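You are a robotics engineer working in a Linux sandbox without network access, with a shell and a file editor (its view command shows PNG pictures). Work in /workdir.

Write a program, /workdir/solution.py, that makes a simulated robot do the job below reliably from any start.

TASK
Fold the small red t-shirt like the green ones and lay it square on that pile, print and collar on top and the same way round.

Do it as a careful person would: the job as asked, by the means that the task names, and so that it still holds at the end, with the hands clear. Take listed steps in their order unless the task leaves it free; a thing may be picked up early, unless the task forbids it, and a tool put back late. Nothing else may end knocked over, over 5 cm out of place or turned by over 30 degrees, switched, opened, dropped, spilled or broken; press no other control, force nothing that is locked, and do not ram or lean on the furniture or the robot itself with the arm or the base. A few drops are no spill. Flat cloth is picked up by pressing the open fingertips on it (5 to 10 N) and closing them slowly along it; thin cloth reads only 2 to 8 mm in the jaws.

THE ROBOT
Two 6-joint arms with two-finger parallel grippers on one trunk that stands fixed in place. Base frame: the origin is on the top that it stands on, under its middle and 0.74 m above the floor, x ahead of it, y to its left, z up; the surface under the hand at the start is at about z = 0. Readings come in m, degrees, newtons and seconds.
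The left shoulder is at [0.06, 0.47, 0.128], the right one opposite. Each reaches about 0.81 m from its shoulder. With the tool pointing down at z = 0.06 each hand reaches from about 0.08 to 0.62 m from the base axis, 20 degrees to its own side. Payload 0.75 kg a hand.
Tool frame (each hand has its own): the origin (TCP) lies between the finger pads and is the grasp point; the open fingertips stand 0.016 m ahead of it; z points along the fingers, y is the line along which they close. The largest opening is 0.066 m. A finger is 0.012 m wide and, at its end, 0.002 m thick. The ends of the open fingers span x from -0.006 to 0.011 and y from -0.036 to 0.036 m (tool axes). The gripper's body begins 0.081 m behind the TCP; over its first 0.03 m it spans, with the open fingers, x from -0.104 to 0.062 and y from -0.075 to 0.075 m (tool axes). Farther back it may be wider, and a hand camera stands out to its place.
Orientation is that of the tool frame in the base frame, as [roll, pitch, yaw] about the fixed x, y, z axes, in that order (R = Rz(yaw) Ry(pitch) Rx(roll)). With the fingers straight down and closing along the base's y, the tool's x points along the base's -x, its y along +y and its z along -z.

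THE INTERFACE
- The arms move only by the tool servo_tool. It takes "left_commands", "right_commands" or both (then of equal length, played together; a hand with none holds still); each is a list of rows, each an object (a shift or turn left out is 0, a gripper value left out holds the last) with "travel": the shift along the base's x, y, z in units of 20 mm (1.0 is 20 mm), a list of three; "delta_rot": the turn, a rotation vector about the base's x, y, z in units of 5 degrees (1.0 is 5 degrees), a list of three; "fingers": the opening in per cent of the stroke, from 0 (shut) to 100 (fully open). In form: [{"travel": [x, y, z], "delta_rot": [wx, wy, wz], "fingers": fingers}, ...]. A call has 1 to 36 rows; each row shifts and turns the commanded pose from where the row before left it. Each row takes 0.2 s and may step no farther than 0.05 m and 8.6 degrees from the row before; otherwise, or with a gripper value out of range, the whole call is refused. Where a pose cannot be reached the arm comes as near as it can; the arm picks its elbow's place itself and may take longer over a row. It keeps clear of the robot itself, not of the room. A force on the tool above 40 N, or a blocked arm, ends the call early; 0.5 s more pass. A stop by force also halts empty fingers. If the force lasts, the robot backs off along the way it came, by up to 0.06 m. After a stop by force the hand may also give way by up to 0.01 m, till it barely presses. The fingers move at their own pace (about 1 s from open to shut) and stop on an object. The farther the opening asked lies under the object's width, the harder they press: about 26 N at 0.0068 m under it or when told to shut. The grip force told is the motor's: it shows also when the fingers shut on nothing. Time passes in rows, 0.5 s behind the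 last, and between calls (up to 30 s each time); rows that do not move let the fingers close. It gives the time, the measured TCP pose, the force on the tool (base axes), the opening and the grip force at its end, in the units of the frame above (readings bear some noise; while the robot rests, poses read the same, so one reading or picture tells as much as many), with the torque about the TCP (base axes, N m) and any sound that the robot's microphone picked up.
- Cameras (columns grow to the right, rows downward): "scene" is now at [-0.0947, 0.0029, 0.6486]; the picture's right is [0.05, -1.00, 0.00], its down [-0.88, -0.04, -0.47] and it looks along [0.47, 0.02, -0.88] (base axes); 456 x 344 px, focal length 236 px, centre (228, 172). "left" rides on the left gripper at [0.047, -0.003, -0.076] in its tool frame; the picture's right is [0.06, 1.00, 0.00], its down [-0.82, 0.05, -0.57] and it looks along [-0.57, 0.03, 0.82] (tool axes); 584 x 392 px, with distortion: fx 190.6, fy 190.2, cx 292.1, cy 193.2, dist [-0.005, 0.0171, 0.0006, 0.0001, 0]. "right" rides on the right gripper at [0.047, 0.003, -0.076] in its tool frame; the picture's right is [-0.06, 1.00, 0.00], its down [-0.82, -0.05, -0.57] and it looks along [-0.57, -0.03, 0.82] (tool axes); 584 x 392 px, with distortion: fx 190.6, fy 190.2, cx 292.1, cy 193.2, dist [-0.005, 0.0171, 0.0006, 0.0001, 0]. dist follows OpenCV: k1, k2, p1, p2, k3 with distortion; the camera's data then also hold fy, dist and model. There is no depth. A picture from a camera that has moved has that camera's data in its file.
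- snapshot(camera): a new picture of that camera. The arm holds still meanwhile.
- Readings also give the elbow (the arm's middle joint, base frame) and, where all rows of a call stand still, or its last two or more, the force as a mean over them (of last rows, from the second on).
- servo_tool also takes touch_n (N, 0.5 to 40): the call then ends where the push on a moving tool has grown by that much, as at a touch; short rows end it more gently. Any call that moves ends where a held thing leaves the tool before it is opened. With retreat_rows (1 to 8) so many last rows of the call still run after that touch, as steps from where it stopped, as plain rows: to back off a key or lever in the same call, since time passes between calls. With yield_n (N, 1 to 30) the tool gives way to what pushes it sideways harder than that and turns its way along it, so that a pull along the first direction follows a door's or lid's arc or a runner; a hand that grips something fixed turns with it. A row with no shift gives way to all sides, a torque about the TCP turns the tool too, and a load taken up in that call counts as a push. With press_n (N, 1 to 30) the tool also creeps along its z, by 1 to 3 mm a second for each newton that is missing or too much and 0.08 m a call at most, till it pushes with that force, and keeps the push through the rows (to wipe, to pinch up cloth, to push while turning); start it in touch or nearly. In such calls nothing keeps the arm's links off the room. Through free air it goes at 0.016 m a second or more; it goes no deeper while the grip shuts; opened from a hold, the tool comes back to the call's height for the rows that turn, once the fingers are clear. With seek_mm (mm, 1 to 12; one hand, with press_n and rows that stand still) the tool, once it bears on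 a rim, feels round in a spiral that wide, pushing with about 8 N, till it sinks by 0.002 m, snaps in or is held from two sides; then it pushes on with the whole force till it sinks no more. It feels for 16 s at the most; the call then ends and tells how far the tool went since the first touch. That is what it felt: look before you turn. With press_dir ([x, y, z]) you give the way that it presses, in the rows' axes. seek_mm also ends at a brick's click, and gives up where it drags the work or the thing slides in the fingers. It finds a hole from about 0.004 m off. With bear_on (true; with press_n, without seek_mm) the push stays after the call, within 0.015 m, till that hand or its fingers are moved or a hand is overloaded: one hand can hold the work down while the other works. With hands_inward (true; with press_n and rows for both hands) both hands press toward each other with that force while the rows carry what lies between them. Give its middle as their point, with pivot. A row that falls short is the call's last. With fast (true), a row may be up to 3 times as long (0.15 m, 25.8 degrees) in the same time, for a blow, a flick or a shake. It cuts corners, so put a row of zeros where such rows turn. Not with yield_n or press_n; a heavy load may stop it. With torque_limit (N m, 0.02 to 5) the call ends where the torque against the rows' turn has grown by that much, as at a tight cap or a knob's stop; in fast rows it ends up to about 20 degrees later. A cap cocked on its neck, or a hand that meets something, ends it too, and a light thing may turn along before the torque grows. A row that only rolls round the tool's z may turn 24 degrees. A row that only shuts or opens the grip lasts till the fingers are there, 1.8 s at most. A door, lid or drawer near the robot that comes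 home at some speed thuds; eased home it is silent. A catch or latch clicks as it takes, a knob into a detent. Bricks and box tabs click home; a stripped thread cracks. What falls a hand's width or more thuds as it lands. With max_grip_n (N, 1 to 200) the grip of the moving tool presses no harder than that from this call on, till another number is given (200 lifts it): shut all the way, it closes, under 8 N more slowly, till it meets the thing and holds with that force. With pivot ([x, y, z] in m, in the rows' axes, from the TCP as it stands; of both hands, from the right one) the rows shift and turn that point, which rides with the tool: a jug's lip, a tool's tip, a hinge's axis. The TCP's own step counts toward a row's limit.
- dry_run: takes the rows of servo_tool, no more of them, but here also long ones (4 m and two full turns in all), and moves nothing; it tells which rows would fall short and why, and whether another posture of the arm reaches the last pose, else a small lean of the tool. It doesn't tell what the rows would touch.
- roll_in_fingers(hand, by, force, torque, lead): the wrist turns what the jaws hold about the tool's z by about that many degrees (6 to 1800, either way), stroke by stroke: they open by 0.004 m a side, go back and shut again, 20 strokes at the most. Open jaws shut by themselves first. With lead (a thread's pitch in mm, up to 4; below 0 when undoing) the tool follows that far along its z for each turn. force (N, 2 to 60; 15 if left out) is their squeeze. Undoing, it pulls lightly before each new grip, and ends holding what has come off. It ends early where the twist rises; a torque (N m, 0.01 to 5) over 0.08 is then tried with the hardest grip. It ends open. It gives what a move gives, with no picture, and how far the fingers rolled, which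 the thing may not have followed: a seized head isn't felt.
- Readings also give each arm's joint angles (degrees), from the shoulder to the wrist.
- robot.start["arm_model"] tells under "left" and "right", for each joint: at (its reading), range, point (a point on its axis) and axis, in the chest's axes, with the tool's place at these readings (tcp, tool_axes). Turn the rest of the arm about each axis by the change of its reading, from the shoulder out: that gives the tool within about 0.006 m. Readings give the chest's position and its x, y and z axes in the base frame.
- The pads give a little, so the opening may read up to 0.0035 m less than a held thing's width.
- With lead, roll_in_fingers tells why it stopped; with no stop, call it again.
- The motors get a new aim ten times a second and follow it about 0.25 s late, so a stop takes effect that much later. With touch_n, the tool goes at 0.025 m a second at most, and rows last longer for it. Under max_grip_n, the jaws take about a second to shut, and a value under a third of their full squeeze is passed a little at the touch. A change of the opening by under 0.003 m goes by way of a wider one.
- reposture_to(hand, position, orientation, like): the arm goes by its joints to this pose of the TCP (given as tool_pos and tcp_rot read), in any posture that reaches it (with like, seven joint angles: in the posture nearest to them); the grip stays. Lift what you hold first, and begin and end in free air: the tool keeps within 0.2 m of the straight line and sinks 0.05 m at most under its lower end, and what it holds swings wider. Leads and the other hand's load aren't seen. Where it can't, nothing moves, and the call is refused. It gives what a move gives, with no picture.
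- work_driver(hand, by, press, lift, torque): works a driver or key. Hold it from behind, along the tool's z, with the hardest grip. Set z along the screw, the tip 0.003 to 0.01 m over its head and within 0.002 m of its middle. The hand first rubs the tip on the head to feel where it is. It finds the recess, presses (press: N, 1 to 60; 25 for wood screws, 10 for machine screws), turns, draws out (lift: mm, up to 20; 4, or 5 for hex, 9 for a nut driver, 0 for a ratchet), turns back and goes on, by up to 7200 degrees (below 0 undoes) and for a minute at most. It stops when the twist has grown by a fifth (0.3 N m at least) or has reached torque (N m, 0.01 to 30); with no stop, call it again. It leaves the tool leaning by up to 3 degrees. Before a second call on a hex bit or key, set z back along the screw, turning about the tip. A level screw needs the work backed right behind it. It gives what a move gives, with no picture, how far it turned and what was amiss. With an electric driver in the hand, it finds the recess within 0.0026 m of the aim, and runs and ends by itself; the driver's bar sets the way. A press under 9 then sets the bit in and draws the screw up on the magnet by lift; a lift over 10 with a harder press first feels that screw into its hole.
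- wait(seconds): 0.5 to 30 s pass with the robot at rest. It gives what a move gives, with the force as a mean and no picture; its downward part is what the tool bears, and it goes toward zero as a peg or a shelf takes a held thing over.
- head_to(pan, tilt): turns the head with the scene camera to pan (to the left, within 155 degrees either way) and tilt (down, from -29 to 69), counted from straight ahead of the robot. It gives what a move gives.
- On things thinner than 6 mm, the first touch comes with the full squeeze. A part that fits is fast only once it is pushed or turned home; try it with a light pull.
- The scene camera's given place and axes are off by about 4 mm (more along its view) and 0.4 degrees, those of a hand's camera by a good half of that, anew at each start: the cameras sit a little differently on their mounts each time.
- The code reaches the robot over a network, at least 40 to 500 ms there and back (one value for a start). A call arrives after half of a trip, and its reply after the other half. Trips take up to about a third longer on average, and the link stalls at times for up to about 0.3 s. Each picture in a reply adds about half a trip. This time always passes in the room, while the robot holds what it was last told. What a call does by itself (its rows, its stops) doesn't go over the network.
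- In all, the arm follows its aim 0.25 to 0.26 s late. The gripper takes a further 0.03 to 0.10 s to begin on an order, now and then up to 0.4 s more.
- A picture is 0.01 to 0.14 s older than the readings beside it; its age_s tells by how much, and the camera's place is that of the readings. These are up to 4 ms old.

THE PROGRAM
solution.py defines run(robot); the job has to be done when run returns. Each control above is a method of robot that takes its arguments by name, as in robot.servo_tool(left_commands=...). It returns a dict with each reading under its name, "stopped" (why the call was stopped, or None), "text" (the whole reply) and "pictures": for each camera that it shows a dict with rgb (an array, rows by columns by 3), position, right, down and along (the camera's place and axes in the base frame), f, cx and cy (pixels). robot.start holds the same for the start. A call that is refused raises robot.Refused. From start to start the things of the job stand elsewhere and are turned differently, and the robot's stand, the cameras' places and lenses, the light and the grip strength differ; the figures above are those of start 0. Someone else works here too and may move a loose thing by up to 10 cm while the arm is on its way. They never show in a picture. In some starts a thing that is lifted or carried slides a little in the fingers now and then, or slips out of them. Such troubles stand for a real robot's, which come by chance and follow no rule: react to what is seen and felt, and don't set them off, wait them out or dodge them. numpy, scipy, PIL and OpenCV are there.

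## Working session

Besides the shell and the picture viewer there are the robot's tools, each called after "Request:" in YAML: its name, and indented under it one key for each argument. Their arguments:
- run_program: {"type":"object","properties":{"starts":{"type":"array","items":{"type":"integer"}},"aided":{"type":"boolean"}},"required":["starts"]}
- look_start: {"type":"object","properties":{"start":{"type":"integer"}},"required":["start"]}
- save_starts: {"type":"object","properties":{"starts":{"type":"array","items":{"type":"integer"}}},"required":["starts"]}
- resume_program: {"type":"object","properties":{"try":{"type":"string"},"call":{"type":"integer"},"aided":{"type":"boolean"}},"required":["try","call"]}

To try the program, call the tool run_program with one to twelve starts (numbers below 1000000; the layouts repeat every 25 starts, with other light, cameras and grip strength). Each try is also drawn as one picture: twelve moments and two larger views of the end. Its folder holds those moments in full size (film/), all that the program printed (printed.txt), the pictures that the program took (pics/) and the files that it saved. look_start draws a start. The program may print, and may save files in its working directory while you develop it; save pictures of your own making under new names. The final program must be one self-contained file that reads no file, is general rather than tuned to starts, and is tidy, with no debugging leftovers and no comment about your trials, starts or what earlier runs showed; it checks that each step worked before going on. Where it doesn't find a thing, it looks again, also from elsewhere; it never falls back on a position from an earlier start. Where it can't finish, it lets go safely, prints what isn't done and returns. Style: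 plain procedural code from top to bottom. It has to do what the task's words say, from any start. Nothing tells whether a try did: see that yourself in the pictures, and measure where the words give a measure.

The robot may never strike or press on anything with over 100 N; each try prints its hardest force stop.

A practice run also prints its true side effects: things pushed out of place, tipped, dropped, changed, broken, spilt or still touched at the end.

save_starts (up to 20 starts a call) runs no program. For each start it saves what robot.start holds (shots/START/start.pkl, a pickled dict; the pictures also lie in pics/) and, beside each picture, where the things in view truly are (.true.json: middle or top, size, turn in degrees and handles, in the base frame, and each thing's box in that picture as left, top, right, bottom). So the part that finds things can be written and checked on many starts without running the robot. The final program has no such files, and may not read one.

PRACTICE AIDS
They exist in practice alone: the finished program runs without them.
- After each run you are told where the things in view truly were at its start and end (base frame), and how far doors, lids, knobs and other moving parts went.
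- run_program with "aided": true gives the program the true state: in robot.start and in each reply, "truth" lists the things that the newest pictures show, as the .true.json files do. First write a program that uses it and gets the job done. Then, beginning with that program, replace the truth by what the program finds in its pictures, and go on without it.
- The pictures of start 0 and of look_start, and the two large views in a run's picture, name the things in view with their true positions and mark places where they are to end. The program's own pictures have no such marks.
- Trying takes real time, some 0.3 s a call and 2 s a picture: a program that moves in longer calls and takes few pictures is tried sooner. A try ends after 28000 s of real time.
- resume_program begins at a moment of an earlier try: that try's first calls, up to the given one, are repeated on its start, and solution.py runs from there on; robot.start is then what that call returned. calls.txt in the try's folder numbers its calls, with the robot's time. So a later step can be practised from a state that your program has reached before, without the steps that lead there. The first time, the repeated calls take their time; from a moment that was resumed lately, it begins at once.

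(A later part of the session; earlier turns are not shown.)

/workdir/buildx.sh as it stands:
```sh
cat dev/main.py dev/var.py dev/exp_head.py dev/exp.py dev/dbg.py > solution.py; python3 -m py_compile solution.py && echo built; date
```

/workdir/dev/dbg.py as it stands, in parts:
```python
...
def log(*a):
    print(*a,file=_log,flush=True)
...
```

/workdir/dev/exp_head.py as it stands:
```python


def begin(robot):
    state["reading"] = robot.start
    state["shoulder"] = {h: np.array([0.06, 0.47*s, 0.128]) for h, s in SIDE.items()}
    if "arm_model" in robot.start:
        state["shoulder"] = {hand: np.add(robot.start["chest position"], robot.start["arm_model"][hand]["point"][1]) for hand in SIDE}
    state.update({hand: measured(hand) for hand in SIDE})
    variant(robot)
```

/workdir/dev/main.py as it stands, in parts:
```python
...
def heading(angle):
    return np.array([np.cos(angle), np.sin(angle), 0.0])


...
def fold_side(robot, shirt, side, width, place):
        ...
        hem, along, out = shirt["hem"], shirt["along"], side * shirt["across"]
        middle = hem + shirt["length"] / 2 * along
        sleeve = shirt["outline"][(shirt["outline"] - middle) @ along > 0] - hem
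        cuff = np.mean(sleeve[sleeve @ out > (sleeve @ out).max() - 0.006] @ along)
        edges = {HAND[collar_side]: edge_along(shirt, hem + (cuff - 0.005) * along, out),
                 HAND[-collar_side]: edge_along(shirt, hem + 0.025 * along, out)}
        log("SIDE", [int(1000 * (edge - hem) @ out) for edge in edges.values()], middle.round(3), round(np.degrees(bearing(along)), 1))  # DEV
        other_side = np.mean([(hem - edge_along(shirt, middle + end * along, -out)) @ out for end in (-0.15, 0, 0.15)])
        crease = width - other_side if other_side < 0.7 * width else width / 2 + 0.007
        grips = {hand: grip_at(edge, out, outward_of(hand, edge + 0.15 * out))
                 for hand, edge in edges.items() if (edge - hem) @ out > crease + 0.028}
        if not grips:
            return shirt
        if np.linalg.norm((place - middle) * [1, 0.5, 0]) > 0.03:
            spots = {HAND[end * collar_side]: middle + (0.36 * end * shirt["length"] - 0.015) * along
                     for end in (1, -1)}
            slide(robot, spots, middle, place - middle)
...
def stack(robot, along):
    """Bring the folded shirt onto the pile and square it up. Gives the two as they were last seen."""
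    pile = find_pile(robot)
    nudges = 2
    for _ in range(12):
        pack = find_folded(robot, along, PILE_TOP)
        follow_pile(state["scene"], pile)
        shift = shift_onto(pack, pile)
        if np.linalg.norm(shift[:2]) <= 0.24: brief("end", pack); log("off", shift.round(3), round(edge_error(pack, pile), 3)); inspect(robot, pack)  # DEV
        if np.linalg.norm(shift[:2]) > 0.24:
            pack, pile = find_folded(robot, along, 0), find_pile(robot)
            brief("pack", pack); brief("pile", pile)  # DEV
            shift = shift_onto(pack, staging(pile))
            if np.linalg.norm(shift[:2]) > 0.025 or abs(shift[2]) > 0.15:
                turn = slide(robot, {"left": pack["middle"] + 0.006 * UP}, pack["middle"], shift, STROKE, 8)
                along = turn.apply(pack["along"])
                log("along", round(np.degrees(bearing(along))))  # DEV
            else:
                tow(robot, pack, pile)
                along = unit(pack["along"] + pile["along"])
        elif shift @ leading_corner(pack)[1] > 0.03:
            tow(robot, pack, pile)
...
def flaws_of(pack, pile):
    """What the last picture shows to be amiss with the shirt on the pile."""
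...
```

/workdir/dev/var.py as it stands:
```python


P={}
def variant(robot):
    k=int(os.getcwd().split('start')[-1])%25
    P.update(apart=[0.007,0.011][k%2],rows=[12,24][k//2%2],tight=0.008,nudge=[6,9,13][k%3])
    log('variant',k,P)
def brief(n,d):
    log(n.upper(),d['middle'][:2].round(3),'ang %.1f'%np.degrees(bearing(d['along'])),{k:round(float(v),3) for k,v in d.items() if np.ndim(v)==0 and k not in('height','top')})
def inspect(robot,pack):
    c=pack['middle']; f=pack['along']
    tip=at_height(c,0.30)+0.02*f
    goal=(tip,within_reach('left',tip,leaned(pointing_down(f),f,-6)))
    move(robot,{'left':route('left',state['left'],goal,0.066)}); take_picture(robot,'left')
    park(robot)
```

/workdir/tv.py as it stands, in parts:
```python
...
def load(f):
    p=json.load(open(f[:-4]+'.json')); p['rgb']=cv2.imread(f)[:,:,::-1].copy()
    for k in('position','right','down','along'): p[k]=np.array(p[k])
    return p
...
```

View /workdir/pics/m.png

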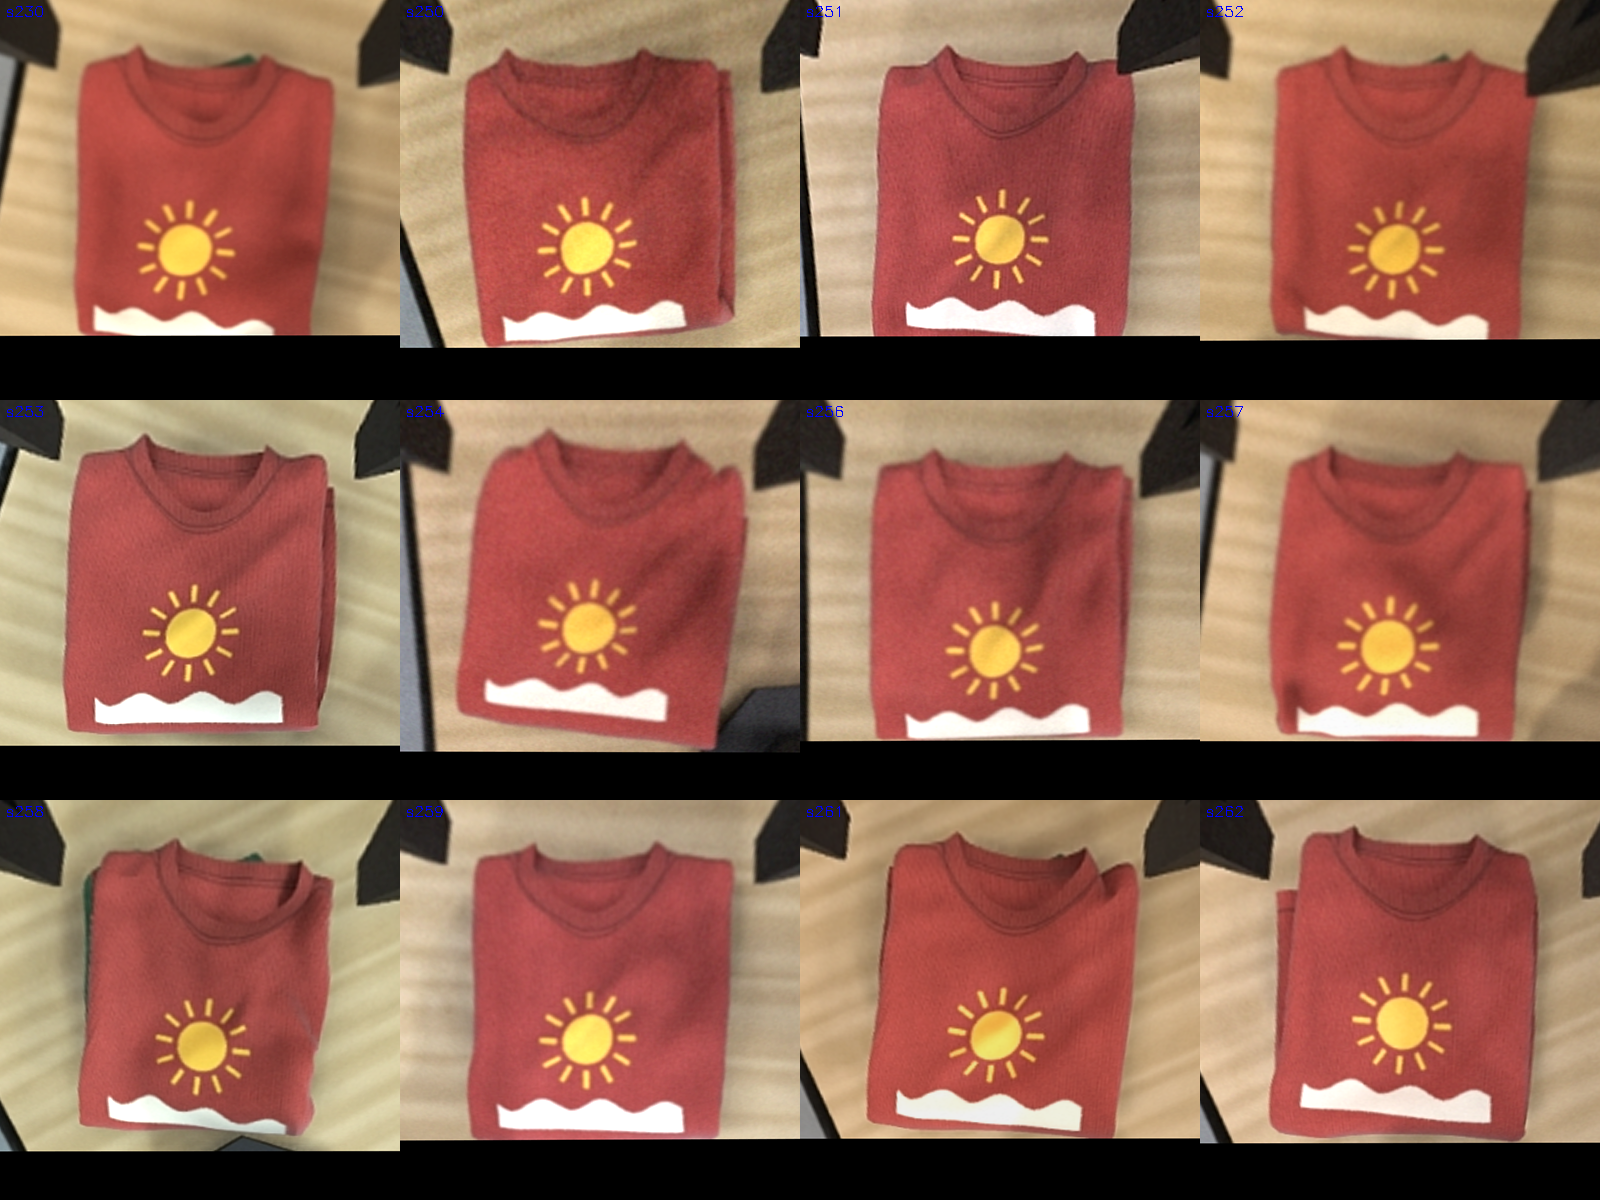

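```bash
cd /workdir && grep -E '^(PACK|PILE|SLID|along)' runs/031_start262/log.txt | tail -24; cat > wz.py <<'E'
import sys,glob,pickle,re,numpy as np
from ev import shape
D=[]
for d in sorted(sum([glob.glob(f'/workdir/runs/{r}_start*') for r in sys.argv[1:]],[])):
    L=open(d+'/log.txt').read().split('\n'); R={r[0]:r for r in pickle.load(open(d+'/rec.pkl','rb'))}
    if not any(l.startswith('END') for l in L): continue
    num=lambda l:int(l.split()[0][1:]); i=max(k for k,l in enumerate(L) if l.startswith('radius'))
    j=max(k for k in range(i) if L[k].startswith('STRIP')); w=lambda l:float(l.split("'width':")[1].split(',')[0].split('}')[0])*1e3
    red=lambda r:[t for t in r[4] if 'red' in t['name']][0]
    j0=min(k for k,l in enumerate(L) if l.startswith('STRIP'))
    e=min(k for k,l in enumerate(L) if l.startswith('END')); n3=[num(l) for l in L[:e] if 'snapshot' in l][-1]
    t=red(R[num(L[j-1])]); m=np.array([float(x) for x in L[j].split('[')[1].split(']')[0].split()]); a=np.radians(float(L[j].split('ang')[1].split()[0])); c=np.array([np.sin(a),-np.cos(a)])
    side=int([l for l in L if l.startswith('sideways')][-1].split()[1])
    sides=[[int(x) for x in re.findall(r'-?\d+',l.split(']')[0])] for l in L if l.startswith('SIDE')]
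    done=[s for s in sides if max(s)<130]
    D.append([w([l for l in L if l.startswith('PILE')][0]),w(L[j0]),w(L[j]),t['top_z']*1e3,red(R[n3])['top_z']*1e3,*[(np.array(p[:2])-m)@c*1e3 for p in t['own_corners'][2:]+[t['neck']]],side,*done[0],*done[-1]])
    D[-1].append(int(d.split('start')[-1]))
D=np.array(D); np.set_printoptions(linewidth=200,suppress=True)
print('pileW strip0 stripW stripTop endTop cuffs neck side first second'); o=np.argsort(D[:,4]); print(D[o][:6].round().astype(int)); print(D[o][-14:].round().astype(int)); print(D.mean(0).round(1)); print(D.std(0).round(1)); print(np.corrcoef(D.T)[4].round(2))
for lo,hi in((160,172),(172,176),(176,180),(180,184),(184,200)):
    k=(D[:,2]>=lo)&(D[:,2]<hi); print(lo,hi,k.sum(),D[k,4].mean().round(1),D[k,4].max(initial=0))
E
python3 wz.py 020 025 026 027 030 031
```

```text
SLID
along -178
PACK [0.523 0.01 ] ang 5.6 {'length': 0.228, 'width': 0.2, 'base': 0.0}
PILE [0.337 0.418] ang -28.4 {'length': 0.21, 'width': 0.179}
SLID
along -28
PACK [0.467 0.087] ang -4.6 {'length': 0.228, 'width': 0.201, 'base': 0.0}
PILE [0.337 0.418] ang -28.3 {'length': 0.21, 'width': 0.178}
SLID
along -28
PACK [0.466 0.09 ] ang -14.8 {'length': 0.23, 'width': 0.202, 'base': 0.0}
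PILE [0.338 0.418] ang -28.6 {'length': 0.209, 'width': 0.179}
SLID
along -29
PACK [0.465 0.092] ang -17.6 {'length': 0.227, 'width': 0.202, 'base': 0.0}
PILE [0.338 0.418] ang -28.5 {'length': 0.21, 'width': 0.178}
SLID
along -29
PACK [0.465 0.092] ang -19.3 {'length': 0.228, 'width': 0.201, 'base': 0.0}
PILE [0.338 0.418] ang -28.3 {'length': 0.209, 'width': 0.179}
SLID
along -28
PACK [0.466 0.092] ang -20.7 {'length': 0.229, 'width': 0.201, 'base': 0.0}
PILE [0.338 0.418] ang -28.5 {'length': 0.21, 'width': 0.178}
pileW strip0 stripW stripTop endTop cuffs neck side first second
[[177 178 176  27  70  71 -48  -9  -1  93  97  80  90 208]
 [180 187 183  21  71  52 -62  -3   1  84  93  98 103 125]
 [179 184 180  22  71  57 -33   1  -1  88  90  93  93 184]
 [179 186 183  24  71  54 -26   5  -1  87  90  99  93 184]
 [184 186 183  23  72  53 -34  -7  -1  93  93  88  99 233]
 [177 185 180  27  72   8 -58  -7   1  85  92  95  95 178]]
[[175 185 182  22  80  47 -41  -3  -1  91  96  92  89 177]
 [181 180 177  32  80  13 -55  -2   1  91  91  89  89 207]
 [179 184 180  23  80  40 -62   6   1  91  95  91  93 250]
 [175 186 185  23  80  44 -37  -2  -1  97  93  95  95 227]
 [178 187 184  21  81  48 -40  -3  -1  97  96  92  89 127]
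 [178 185 181  22  81  30 -61   0   1  90  95  94  95 175]
 [175 182 181  22  82  48 -32   0  -1  89  91  91  85 185]
 [175 178 175  20  82  43 -59  -5   1  90  90  89  87 181]
 [179 185 185  22  82  28 -58   4   1 103  98  80  84 179]
 [179 189 186  23  82  44 -31  -2  -1  92  96  95  93 186]
 [174 176 170  22  82  48 -69  -2   1  87  82  87  88 230]
 [174 179 173  25  84  43 -66  -4   1  88  85  89  88 230]
 [180 188 185  28  88  44 -44  -6  -1  89  91  93  97 183]
 [176 178 174  23  93  62 -35  -7  -1  91  90  86  88 258]]
[177.9 183.7 180.8  24.4  76.4  41.1 -48.2  -1.2   0.   90.3  91.4  91.6  91.7 195.7]
[ 2.3  3.6  4.3  3.9  4.  14.  12.4  4.8  1.   4.5  3.8  4.8  4.6 39.4]
[-0.23 -0.16 -0.17 -0.12  1.    0.04 -0.05 -0.02  0.01  0.14 -0.1  -0.17 -0.26  0.08]
160 172 2 77.5 82.0
172 176 6 80.8 93.0
176 180 15 75.7 80.0
180 184 31 75.6 82.0
184 200 17 76.7 88.0
```

```bash
cd /workdir && python3 - <<'E'
import glob,collections,re
C=collections.Counter()
for r in ('018','019','020','025','026','027','030','031'):
  for d in sorted(glob.glob(f'runs/{r}_start*')):
    s=''
    for l in open(d+'/log.txt'):
        if l.startswith('SLID'): s+='s'
        if l.startswith('PINCH'):
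            w=[float(x) for x in l.split('[')[1].split(']')[0].split(',')]
            s+=('P' if len(w)==2 else 'T') if min(w)>=1.6 else 'x'
        if l.startswith('HELD False'): s+='!'
        if l.startswith('tow stopped'): s+='?'
    C[s]+=1
for k,v in C.most_common(): print(v,k)
E
grep -nE 'snapshot|SLID' runs/031_start262/log.txt | sed -n '/#8[0-9] /,/#10[0-9] /p' | head -20;  grep -E '^(SIDE|PINCH|HELD|radius)' runs/031_start261/log.txt
```

```text
66 sPsPsPsT
7 ssPsPsPsT
7 sPsPsPsTss
3 sPsPsPsTs
3 sPsPsPssT
1 sPsPsxPsT
1 sPsPsxxPsT
1 sPsPsP!xxP!PsT
1 sPsPsxP!PsT
1 sPsPsxxPsTs
1 sPsPsP
1 ssPsPsPsTs
1 sPsPsPsssT
1 sPsP!xPsPssT
1 sPsPsPsssssT
126:#82 snapshot t=None real=1027 scene
128:#83 snapshot t=None real=1028 scene
129:#84 snapshot t=None real=1029 scene
131:#85 snapshot t=None real=1030 scene
132:#86 snapshot t=None real=1031 scene
136:#88 snapshot t=None real=1040 scene
140:SLID
146:#95 snapshot t=None real=1144 scene
148:#96 snapshot t=None real=1145 scene
149:#97 snapshot t=None real=1146 scene
153:#99 snapshot t=None real=1152 scene
157:SLID
163:#106 snapshot t=None real=1250 scene
SIDE [254, 163] [ 0.348 -0.05   0.   ] -90.0
PINCH [4.7, 2.8] of [50, 38] 0
radius 0.135
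radius 0.05
SIDE [86, 91] [ 0.341 -0.047  0.   ] -90.2
SIDE [253, 163] [ 0.341 -0.047  0.   ] -90.2
SIDE [251, 161] [ 0.274 -0.049  0.   ] -90.0
PINCH [4.3, 2.2] of [47, 38] 0
radius 0.144
radius 0.06
HELD False [2.2, 0.0]
SIDE [251, 160] [ 0.28  -0.048  0.   ] -89.6
PINCH [1.5, 1.9] of [49, 42] 0
SIDE [248, 153] [ 0.285 -0.046  0.   ] -90.0
PINCH [4.7, 4.3] of [43, 38] 0
radius 0.139
radius 0.047
SIDE [94, 98] [ 0.292 -0.045  0.   ] -89.7
PINCH [5.0, 3.4] of [41, 41] 0
radius 0.203
radius 0.2
PINCH [7.7] of [44] 0
```

```bash
cd /workdir && python3 - <<'E'
s=open('dev/main.py').read()
a='''        crease = width - other_side if other_side < 0.7 * width else width / 2 + 0.007'''
assert a in s
s=s.replace(a,'''        crease = width - other_side + 0.003 if other_side < 0.7 * width else width / 2 + 0.0085''')
a='''    nudges = 2
    for _ in range(12):'''
assert a in s
s=s.replace(a,'''    nudges = 2
    for attempt in range(1, 16):''')
a='''abs(shift[2]) > 0.15:'''
assert s.count(a)==1
s=s.replace(a,'''abs(shift[2]) > 0.08 * attempt:''')
open('dev/main.py','w').write(s)
E
cat > dev/exp.py <<'E'
def run(robot):
    begin(robot)
    print(flaws_of(*stack(robot, heading(-0.2))))
E
sh buildx.sh; sed -i 's/0.08 \* attempt/0.7/' solution.py; grep -n 'shift\[2\]) > 0.7' solution.py; sed -n 92,97p runs/031_start262/calls.txt
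```

```text
built
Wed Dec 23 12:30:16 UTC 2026
876:            if np.linalg.norm(shift[:2]) > 0.025 or abs(shift[2]) > 0.7:
92 158.7 s servo_tool
93 159.6 s reposture_to
94 160.5 s reposture_to
95 160.7 s snapshot
96 161.1 s snapshot
97 161.4 s snapshot
```

Request:
resume_program:
  try: "031_start262"
  call: 94
  aided: true

```text
start 262: the program ran to its end; ended at 202 s after 40 calls; force stops 0; side effects: none; picture: runs/032_start262/film.png
truly, at the start (base frame, m): small red t-shirt middle [0.378, 0.023, 0.002], its own corners (two of the hem, then the upper outer ends) [[0.166, -0.168, 0.002], [0.13, 0.163, 0.002], [0.464, 0.286, 0.002], [0.52, -0.216, 0.003]], the middle of its top edge [0.58, 0.045, 0.002], 100% lying open; folded green t-shirt middle [0.335, 0.409, 0.031], turned -117.0 degrees; folded green t-shirt middle [0.343, 0.413, 0.01], turned -120.0 degrees
truly, at the end (base frame, m): small red t-shirt middle [0.317, 0.414, 0.052], its own corners (two of the hem, then the upper outer ends) [[0.409, 0.408, 0.049], [0.368, 0.334, 0.05], [0.359, 0.444, 0.05], [0.315, 0.362, 0.06]], the middle of its top edge [0.426, 0.357, 0.043], 30% lying open; folded green t-shirt middle [0.335, 0.409, 0.031], turned -117.0 degrees; folded green t-shirt middle [0.343, 0.413, 0.01], turned -120.0 degrees; blue work shorts middle [0.325, -0.528, 0.027], its own corners (two of the hem, then the upper outer ends) [[0.363, -0.485, 0.002], [0.236, -0.49, 0.001], [0.296, -0.487, 0.013], [0.325, -0.439, 0.001]], the middle of its top edge [0.184, -0.504, 0.034], 24% lying open; brown sample box right back ear middle [0.351, 0.679, 0.002], turned to 0.0 degrees (shut 90.0, open 0.0); brown sample box right lid wing middle [0.448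, 0.69, 0.002], turned to 0.0 degrees (shut 90.0, open 0.0); brown sample box right side middle [0.253, 0.679, 0.002], turned to 0.0 degrees (shut 90.0, open 0.0)
truly, parts that move: brown sample box right back ear turns from 90 (shut) to 0 (open) degrees: 0 at the start, 0 to 0 on the way, 0 at the end; brown sample box right lid wing turns from 90 (shut) to 0 (open) degrees: 0 at the start, 0 to 0 on the way, 0 at the end; brown sample box right side turns from 90 (shut) to 0 (open) degrees: 0 at the start, 0 to 0 on the way, 0 at the end; brown sample box right front ear turns from 90 (shut) to 0 (open) degrees: -0 at the start, -0 to -0 on the way, -0 at the end; brown sample box back wall turns from 90 (shut) to 0 (open) degrees: -0 at the start, -0 to -0 on the way, -0 at the end; brown sample box lid turns from 90 (shut) to 0 (open) degrees: 0 at the start, 0 to 0 on the way, 0 at the end; brown sample box lid flap turns from 90 (shut) to 0 (open) degrees: 0 at the start, 0 to 0 on the way, 0 at the end; brown sample box front wall turns from 90 (shut) to 0 (open) degrees: -0 at the start, -0 to -0 on the way, -0 at the end
[]
```

```bash
cd /workdir; python3 ev.py 032 | cut -c1-170; python3 tt.py 032; grep -c SLID runs/032_start262/log.txt; cp dev/main.py dev/main_033.py; grep -v '# DEV$' dev/main.py > solution.py; python3 -m py_compile solution.py; python3 -m pyflakes solution.py 2>&1 | head; awk 'length>120' solution.py; grep -nE 'log\(|brief\(|inspect\(|variant|open\(|truth|P\[' solution.py; wc solution.py; python3 - <<'E'
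import ast,collections
src=open('/workdir/solution.py').read(); t=ast.parse(src)
loads=collections.Counter(n.id for n in ast.walk(t) if isinstance(n,ast.Name) and isinstance(n.ctx,ast.Load))
tops=[n.name for n in t.body if isinstance(n,ast.FunctionDef)]+[x.id for n in t.body if isinstance(n,ast.Assign) for x in n.targets]
print('unused',[n for n in tops if not loads[n]])
import builtins
for f in t.body:
    if isinstance(f,ast.FunctionDef):
        st={n.id for n in ast.walk(f) if isinstance(n,ast.Name) and isinstance(n.ctx,ast.Store)}|{n.arg for n in ast.walk(f) if isinstance(n,ast.arg)}|{n.name for n in ast.walk(f) if isinstance(n,(ast.FunctionDef,ast.ExceptHandler)) and n is not f}
        ld={n.id for n in ast.walk(f) if isinstance(n,ast.Name) and isinstance(n.ctx,ast.Load)}
        a=st-ld-{'_',None}; b=ld-st-set(tops)-set(dir(builtins))-{'np','cv2','Rotation','least_squares','map_coordinates'}
        if a or b: print(f.name,a,b)
E
sed -n 555,900p solution.py
```

```text
s262 #1   ang  -8.6 L 216 W 185/169 skew  -4 neck 225,  3 hem 179,  1 top 32 z 11
s262 #35  ang -30.5 L 211 W 179/174 skew   4 neck 220,  4 hem 181, -7 top 72 z 52 | dang -3.5 near   6  -8 left  -1 -16 right   9  -1 neck -10, -5
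032_start262 true [22 19 13  8 12 14] seen [ 2  6  3 -2  8 10] steer [ -4 -15 -21] ang ['8.5', '3.0'] end 10 4.1 pack 0.229 0.201 pileang err -1.1
0
python3.13: No module named pyflakes
329:    return {"middle": MAP[mask > 0].mean(axis=0), "outline": MAP[contour[:, 0, 1], contour[:, 0, 0]],
335:    cells = (points - MAP[0, 0])[:, :2].T / CELL
378:    return MAP[printed > 0].mean(axis=0) if printed.sum() >= 50 else None
  921  5470 43778 solution.py
unused ['run']
    patch = find_shirt(robot, 0.003)
    guess = sum(((patch["outline"] @ axis).min() - (shirt["outline"] @ axis).min()) * axis
                for axis in (out, shirt["along"]))
    pivot = shirt["hem"] + shirt["length"] / 2 * shirt["along"] + 0.07 * out
    shift = track(state["scene"], shirt, pivot, out, guess)
    return {**shirt, **patch, "hem": shifted(shirt["hem"], pivot, shift),
            "along": yawed(shift[2]).apply(shirt["along"]), "across": yawed(shift[2]).apply(shirt["across"])}


# ---------------------------------------------------------------- handling the cloth

def slide(robot, spots, pivot, shift, width=0.008, force=6):
    """Slide and turn the shirt with fingertips pressed on it at the given spots. Gives the turn that was made."""
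    count = 2 + int((np.linalg.norm(shift[:2]) + 0.22 * abs(shift[2])) / 0.025)
    between = np.mean(list(spots.values()), axis=0)
    paths = {}
    for hand, spot in spots.items():
        facing = bearing(outward_of(hand, pivot + at_height(shift, 0) / 2)) - shift[2] / 2
        paths[hand] = []
        for t in np.linspace(0, 1, count + 1):
            point = shifted(spot + 0.025 * min(1, 3 * t) * (spot - between), pivot, t * shift)
            turn = pointing_down(heading(facing + t * shift[2]))
            paths[hand].append((point, within_reach(hand, point + 0.02 * outward_of(hand, point), turn)))
    above = {hand: (path[0][0] + 0.035 * UP, path[0][1]) for hand, path in paths.items()}
    if not travel(robot, above, dict.fromkeys(spots, width)) or shirt_has_moved(robot):
        return yawed(0)
    press(robot, {hand: path[0] for hand, path in paths.items()}, force)
    for hand, path in paths.items():
        paths[hand] = [(at_height(point, state[hand][0][2]), turn, None) for point, turn in path[1:]]
    move(robot, paths, press_n=force - 1, press_dir=[0, 0, -1])
    move(robot, {hand: [(state[hand][0] + 0.06 * UP, state[hand][1], None)] for hand in spots}, step=0.025)
    return yawed(np.mean([(state[hand][1] * above[hand][1].inv()).as_rotvec()[2] for hand in spots]))


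def grip_at(edge, out, toward):
    """A place on the shirt's edge, the way out of the cloth there, and the way along it that the hand faces."""
    return edge, out, np.cross(UP, out) * np.sign(np.cross(UP, out) @ toward)


def close_on_cloth(robot, grips, widths, leans):
    """Shut the pressed fingers slowly, easing their lean so that the inner one stays down on the cloth."""
    turns = {hand: state[hand][1] for hand in grips}
    closed = 0
    for _ in range(3):
        paths = {hand: [] for hand in grips}
        for hand, (_, out, _) in grips.items():
            sink = widths[hand] / 2 * np.radians(leans[0] - 2)
            for t in steps(8)[int(8 * closed):]:
                tip = state[hand][0] - sink * ((1 - closed) ** 2 - (1 - t) ** 2) * UP
                turn = leaned(turns[hand], out, (leans[0] - leans[1]) * min(1, 1.6 * t))
                paths[hand].append((tip, turn, (1 - t) * widths[hand]))
        if move(robot, paths, rest=2):
            return
        closed = np.clip(min(1 - opening(hand) / widths[hand] for hand in grips), 0, 0.9)
        bear_down(robot, grips, PINCH_FORCE)


def pinch(robot, patch, grips, depth, leans, splay=0, locate=outline_error, hover=0.07):
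    """Pinch up the shirt's edge at each hand's place, with one finger `depth` inside it and the other outside.

    `leans` is the fingers' lean toward the cloth before and after they close; `splay` leans two wrists apart.
    Gives how far each hand truly is from its reading, or None if a hand got no hold.
    """
    goals, above, widths, errors = {}, {}, {}, {}
    for hand, (edge, out, facing) in grips.items():
        rim = [(edge_along(patch, edge - 0.06 * out + aside * facing, out) - edge) @ out
               for aside in (-0.007, 0, 0.006)]
        widths[hand] = min(0.06, 2 * (np.ptp(rim) + depth + 0.007))
        tip = edge + (max(rim) + 0.007 - widths[hand] / 2) * out
        turn = within_reach(hand, tip, leaned(leaned(pointing_down(facing), -facing, splay), -out, leans[0]), facing)
        goals[hand] = (tip, turn)
        above[hand] = (tip - hover * turn.apply(UP) + 0.002 * splay * facing, turn)
    if not travel(robot, above, widths) or shirt_has_moved(robot):
        return None
    for hand, (tip, turn) in goals.items():
        found = locate(robot, hand, patch, grips[hand][0])
        if found is None:
            return None
        errors[hand], twist = found
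        goals[hand] = (tip - errors[hand], within_reach(hand, tip - errors[hand], twist.inv() * turn, grips[hand][2]))
    press(robot, goals, PINCH_FORCE)
    close_on_cloth(robot, grips, widths, leans)
    if all(opening(hand) >= CLOTH for hand in grips):
        return {hand: at_height(errors[hand], 0.001 - measured(hand)[0][2]) for hand in grips}
    move(robot, {hand: [(state[hand][0] + rise * UP, state[hand][1], part * widths[hand])
                        for rise, part in ((0.004, 0.3), (0.008, 0.7), (0.02, 1), (0.05, 1))] for hand in grips})
    return None


def fold_over(robot, patch, grips, errors, crease, out, arc, drift):
    """Carry the pinched edge in an arc over the crease, set it down and let go.

    If a hand loses its hold on the way, the edge is laid down on the side of the crease that is nearer.
    """
    shift = track(take_picture(robot, "scene"), patch, crease, out, 0.005 * out)
    crease, out = shifted(crease, crease, shift), yawed(shift[2]).apply(out)
    paths = {}
    for hand, error in errors.items():
        tip, turn = measured(hand)[0] + error, state[hand][1]
        radius = (tip - crease) @ out
        foot = at_height(tip - radius * out, 0) - error
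        facing = grip_at(tip, out, grips[hand][2])[2]
        swivel = arc["swivel"] * angle_between(grips[hand][1], out)
        tip_in = arc["tip_in"] + max(0, np.degrees(np.arcsin((yawed(swivel) * turn).apply(UP) @ facing)) - 4)
        paths[hand] = []
        for t in steps(14):
            point = foot + radius * np.cos(t * np.pi) * out + min(1, 1.5 * t) * drift.get(hand, 0)
            point[2] += np.hypot(arc["end_height"] * min(1, 2 * t), arc["rise"] * radius * np.sin(t * np.pi))
            pose = leaned(leaned(yawed(t * swivel) * turn, facing, -t * tip_in), out, t * arc["trail"])
            paths[hand].append((point, within_reach(hand, point, pose), None))
    if not move(robot, paths):
        done = min(np.argmin([np.linalg.norm(goal[0] - state[hand][0]) for goal in path])
                   for hand, path in paths.items())
        move(robot, {hand: path[done:] if done > 8 else path[done::-1] for hand, path in paths.items()})
    let_go(robot, grips)


# ---------------------------------------------------------------- folding

def sideways_shift(shirt):
    """The slide that lays the spread shirt across the table where there is room, and the side its collar goes to."""
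    room = room_around(state["scene"])
    choices = []
    for side in (1, -1):
        for offset in np.arange(0.0, 0.125, 0.01):
            shift = at_height(np.array([0.34, side * offset, 0]) - shirt["middle"],
                              angle_between(shirt["along"], heading(side * 1.62)))
            gap = min(distance_to(room, shifted(shirt["outline"], shirt["middle"], part)).min()
                      for part in (0.4 * shift, 0.7 * shift, shift, shift - [0.075, 0, 0]))
            cost = -10 * min(gap, 0.03) + 0.3 * np.linalg.norm(shift[:2]) + 0.05 * abs(shift[2]) + abs(offset - 0.05)
            choices.append((cost, shift, side))
    return min(choices, key=lambda choice: choice[0])[1:]


def lay_sideways(robot):
    """Turn the spread shirt so that one hand has its collar end and the other its hem."""
    for _ in range(7):
        shirt = spread_shirt(find_shirt(robot, 0.002))
        shift, side = sideways_shift(shirt)
        if np.all(np.abs(shift) < (0.025, 0.04, 0.14)):
            return shirt
        up, out = shirt["length"] * shirt["along"], side * 0.245 * shirt["span"] * shirt["across"]
        spots = {HAND[side]: shirt["hem"] + 0.79 * up + out, HAND[-side]: shirt["hem"] + 0.1 * up - out}
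        slide(robot, spots, shirt["middle"], shift)
    raise RuntimeError("the shirt does not slide into place")


def fold_side(robot, shirt, side, width, place):
    """Fold one side in to leave a strip of the given width, with one hand at the cuff and the other at the hem."""
    arc = {"rise": 0.7, "end_height": 0.016, "trail": 38, "tip_in": 0, "swivel": 1}
    collar_side = 1 if shirt["along"][1] > 0 else -1
    retries = list(RETRY_LEANS)
    for _ in range(9):
        hem, along, out = shirt["hem"], shirt["along"], side * shirt["across"]
        middle = hem + shirt["length"] / 2 * along
        sleeve = shirt["outline"][(shirt["outline"] - middle) @ along > 0] - hem
        cuff = np.mean(sleeve[sleeve @ out > (sleeve @ out).max() - 0.006] @ along)
        edges = {HAND[collar_side]: edge_along(shirt, hem + (cuff - 0.005) * along, out),
                 HAND[-collar_side]: edge_along(shirt, hem + 0.025 * along, out)}
        other_side = np.mean([(hem - edge_along(shirt, middle + end * along, -out)) @ out for end in (-0.15, 0, 0.15)])
        crease = width - other_side + 0.003 if other_side < 0.7 * width else width / 2 + 0.0085
        grips = {hand: grip_at(edge, out, outward_of(hand, edge + 0.15 * out))
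                 for hand, edge in edges.items() if (edge - hem) @ out > crease + 0.028}
        if not grips:
            return shirt
        if np.linalg.norm((place - middle) * [1, 0.5, 0]) > 0.03:
            spots = {HAND[end * collar_side]: middle + (0.36 * end * shirt["length"] - 0.015) * along
                     for end in (1, -1)}
            slide(robot, spots, middle, place - middle)
        elif retries:
            errors = pinch(robot, shirt, grips, 0.012, np.add((7, 2.5), retries.pop(0)))
            if errors:
                fold_over(robot, shirt, grips, errors, middle + crease * out, out, arc, {})
        shirt = follow_shirt(robot, shirt, out)
    raise RuntimeError("a side of the shirt does not stay folded in")


def shoulder_grips(strip):
    """Where the hands take the shoulders of the strip, whose collar points at the robot."""
    left = -strip["across"]
    grips = {}
    for hand, side in SIDE.items():
        reach = strip["outline"] @ (0.5 * strip["along"] + 0.87 * side * left)
        corner = strip["outline"][reach > reach.max() - 0.003].mean(axis=0)
        out = yawed(-side * 0.38).apply(strip["along"])
        grips[hand] = grip_at(edge_along(strip, corner - 0.012 * side * left - 0.05 * out, out), out, side * left)
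    return grips


def fold_end(robot, along, length):
    """Turn the strip's collar toward the robot and fold it over onto the hem. Gives the way that it then points."""
    arc = {"rise": 0.57, "end_height": 0.026, "trail": 20, "tip_in": 10, "swivel": 1.6}
    retries = list(RETRY_LEANS)
    for _ in range(10):
        strip = rectangle(find_shirt(robot, 0.005), along)
        middle, along = strip["middle"], strip["along"]
        if strip["length"] < 1.3 * length:
            return -along
        shift = at_height(np.array([0.365, 0, 0]) - middle, angle_between(along, heading(np.pi)))
        if np.any(np.abs(shift) > (0.025, 0.035, 0.14)):
            collar_side = 1 if along[1] > 0 else -1
            spots = {HAND[end * collar_side]: middle + end * (strip["length"] / 2 - 0.04) * along for end in (1, -1)}
            along = slide(robot, spots, middle, shift).apply(along)
        elif retries:
            grips = shoulder_grips(strip)
            splay = max(0, 280 * (0.14 - (grips["right"][0] - grips["left"][0]) @ strip["across"]))
            errors = pinch(robot, strip, grips, 0.012, np.add((8, 3), retries.pop(0)), splay)
            if errors:
                drift = {hand: (0.008 - 0.009 * side) * strip["across"] for hand, side in SIDE.items()}
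                crease = middle + (strip["length"] / 2 - length - 0.037) * along
                fold_over(robot, strip, grips, errors, crease, along, arc, drift)
    raise RuntimeError("the shirt does not stay folded in half")


# ---------------------------------------------------------------- stacking

def leading_corner(pack):
    """The folded shirt's corner at the left end of its fold, and the direction from its middle to there."""
    out = unit(pack["width"] * pack["across"] - pack["length"] * pack["along"])
    return edge_along(pack, pack["middle"], out), out


def shift_onto(pack, pile):
    """The slide that would lay the folded shirt square on the pile."""
    return at_height(pile["middle"] - pack["middle"], angle_between(pack["along"], pile["along"]))


def edge_error(pack, pile):
    """About how far the folded shirt's edges lie from the pile's through its being shifted and turned."""
    shift = shift_onto(pack, pile)
    return max(abs(shift @ pile["along"]), abs(shift @ pile["across"])) + 0.08 * abs(shift[2])


def tow(robot, pack, pile):
    """Pinch a corner of the folded shirt and draw it along its diagonal onto the pile, steering by sight."""
    corner, out = leading_corner(pack)
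    grip = grip_at(corner, out, outward_of("left", corner + 0.15 * out))
    errors = pinch(robot, pack, {"left": grip}, 0.011, (15, 7), locate=corner_error, hover=0.04)
    if errors is None:
        return
    error = errors["left"] + pack["base"] * UP
    held = at_height(measured("left")[0] + error, 0)
    end = shifted(held, pack["middle"], shift_onto(pack, pile))
    ahead = yawed(TOW_BEARING).apply(pile["along"])
    aside = np.cross(UP, ahead)
    run_up = np.clip(np.linalg.norm(end - held), 0.01, 0.27)
    entry = end - run_up * ahead
    upright = yawed(angle_between(out, ahead)) * pointing_down(grip[2])

    def draw(points):
        path = []
        for point in points:
            to_go = min(1, np.linalg.norm(end - point) / 0.27)
            tip = at_height(point, PILE_TOP + 0.013 + min(0.05, 0.12 * to_go)) - error
            path.append((tip, within_reach("left", tip, leaned(upright, -ahead, 10 * (1 - to_go))), None))
        return move(robot, {"left": path}, step=0.025)

    going = not follow_pile(take_picture(robot, "scene"), pile) and draw([(held + entry) / 2, entry])
    steer = 0
    for to_go in (0.21, 0.165, 0.12, 0.075):
        if going and run_up > to_go + 0.02:
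            going = draw([end - to_go * ahead + steer * aside])
            picture, height = take_picture(robot, "scene"), PILE_TOP + 0.016 - 0.18 * to_go
            seen = footprint(picture, redness(picture), height, height)
            if seen:
                steer = np.clip(steer - 2 * (seen["middle"] - pile["middle"]) @ aside, -0.035, 0.035)
    if going and run_up > 0.06:
        going = draw([end - 0.035 * ahead + 0.2 * steer * aside])
    for part in (0.7, 1):
        seen = going and folded_shirt(take_picture(robot, "scene"), pile["along"], PILE_TOP)
        if seen:
            here, gap = at_height(state["left"][0] + error, 0), shift_onto(seen, pile)
            steer = np.clip(0.6 * gap @ aside + 0.1 * gap[2], -0.012, 0.012)
            end = here + np.clip(gap @ ahead, 0, 0.07) * ahead + steer * aside
            going = draw([here + part * (end - here)])
    if going:
        let_go(robot, ["left"], 0.035)
    else:
        set_down(robot, "left")


def staging(pile):
    """Where the folded shirt waits on the table, off the pile's far right corner, and which way it points."""
    for swing in np.arange(0, -1, -0.02):
        middle = pile["middle"] + yawed(swing).apply(0.265 * pile["along"] - 0.22 * pile["across"])
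        if middle[0] < 0.6:
            break
    return {"middle": middle, "along": yawed(swing).apply(pile["along"])}


def stack(robot, along):
    """Bring the folded shirt onto the pile and square it up. Gives the two as they were last seen."""
    pile = find_pile(robot)
    nudges = 2
    for attempt in range(1, 16):
        pack = find_folded(robot, along, PILE_TOP)
        follow_pile(state["scene"], pile)
        shift = shift_onto(pack, pile)
        if np.linalg.norm(shift[:2]) > 0.24:
            pack, pile = find_folded(robot, along, 0), find_pile(robot)
            shift = shift_onto(pack, staging(pile))
            if np.linalg.norm(shift[:2]) > 0.025 or abs(shift[2]) > 0.08 * attempt:
                turn = slide(robot, {"left": pack["middle"] + 0.006 * UP}, pack["middle"], shift, STROKE, 8)
                along = turn.apply(pack["along"])
            else:
                tow(robot, pack, pile)
                along = unit(pack["along"] + pile["along"])
        elif shift @ leading_corner(pack)[1] > 0.03:
            tow(robot, pack, pile)
        elif edge_error(pack, pile) > 0.9 * NEAT and nudges:
            nudges -= 1
            with_slack = at_height(shift[:2] + 0.01 * unit(shift[:2]), 1.5 * shift[2])
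            slide(robot, {"left": at_height(pack["middle"], pack["height"])}, pack["middle"], with_slack, STROKE, 13)
        else:
            return pack, pile
    raise RuntimeError("the folded shirt does not come onto the pile")


def flaws_of(pack, pile):
    """What the last picture shows to be amiss with the shirt on the pile."""
    printed = print_on(state["scene"], redness(state["scene"]), pack, PILE_TOP + 0.025)
    checks = {"its edges are off the pile's": edge_error(pack, pile) > NEAT,
              "its length differs from the pile's": abs(pack["length"] - pile["length"]) > NEAT,
              "its print does not show at the fold": printed is None or (printed - pack["middle"]) @ pile["along"] > 0}
    return [flaw for flaw, found in checks.items() if found]


# ---------------------------------------------------------------- the job

def give_up(robot):
    """Put down what the hands hold and take them clear."""
    state.update({hand: measured(hand) for hand in SIDE})
    try:
        for hand in SIDE:
            if state["reading"][hand + "_finger_force"] > 1:
                set_down(robot, hand)
        park(robot)
    except (RuntimeError, robot.Refused):
        rows = [{"fingers": 60}] + [{"travel": [0, 0, 1]}] * 5
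        robot.servo_tool(left_commands=rows, right_commands=rows)


def run(robot):
    state["reading"] = robot.start
    state["shoulder"] = {hand: np.add(robot.start["chest position"], robot.start["arm_model"][hand]["point"][1])
                         for hand in SIDE}
```

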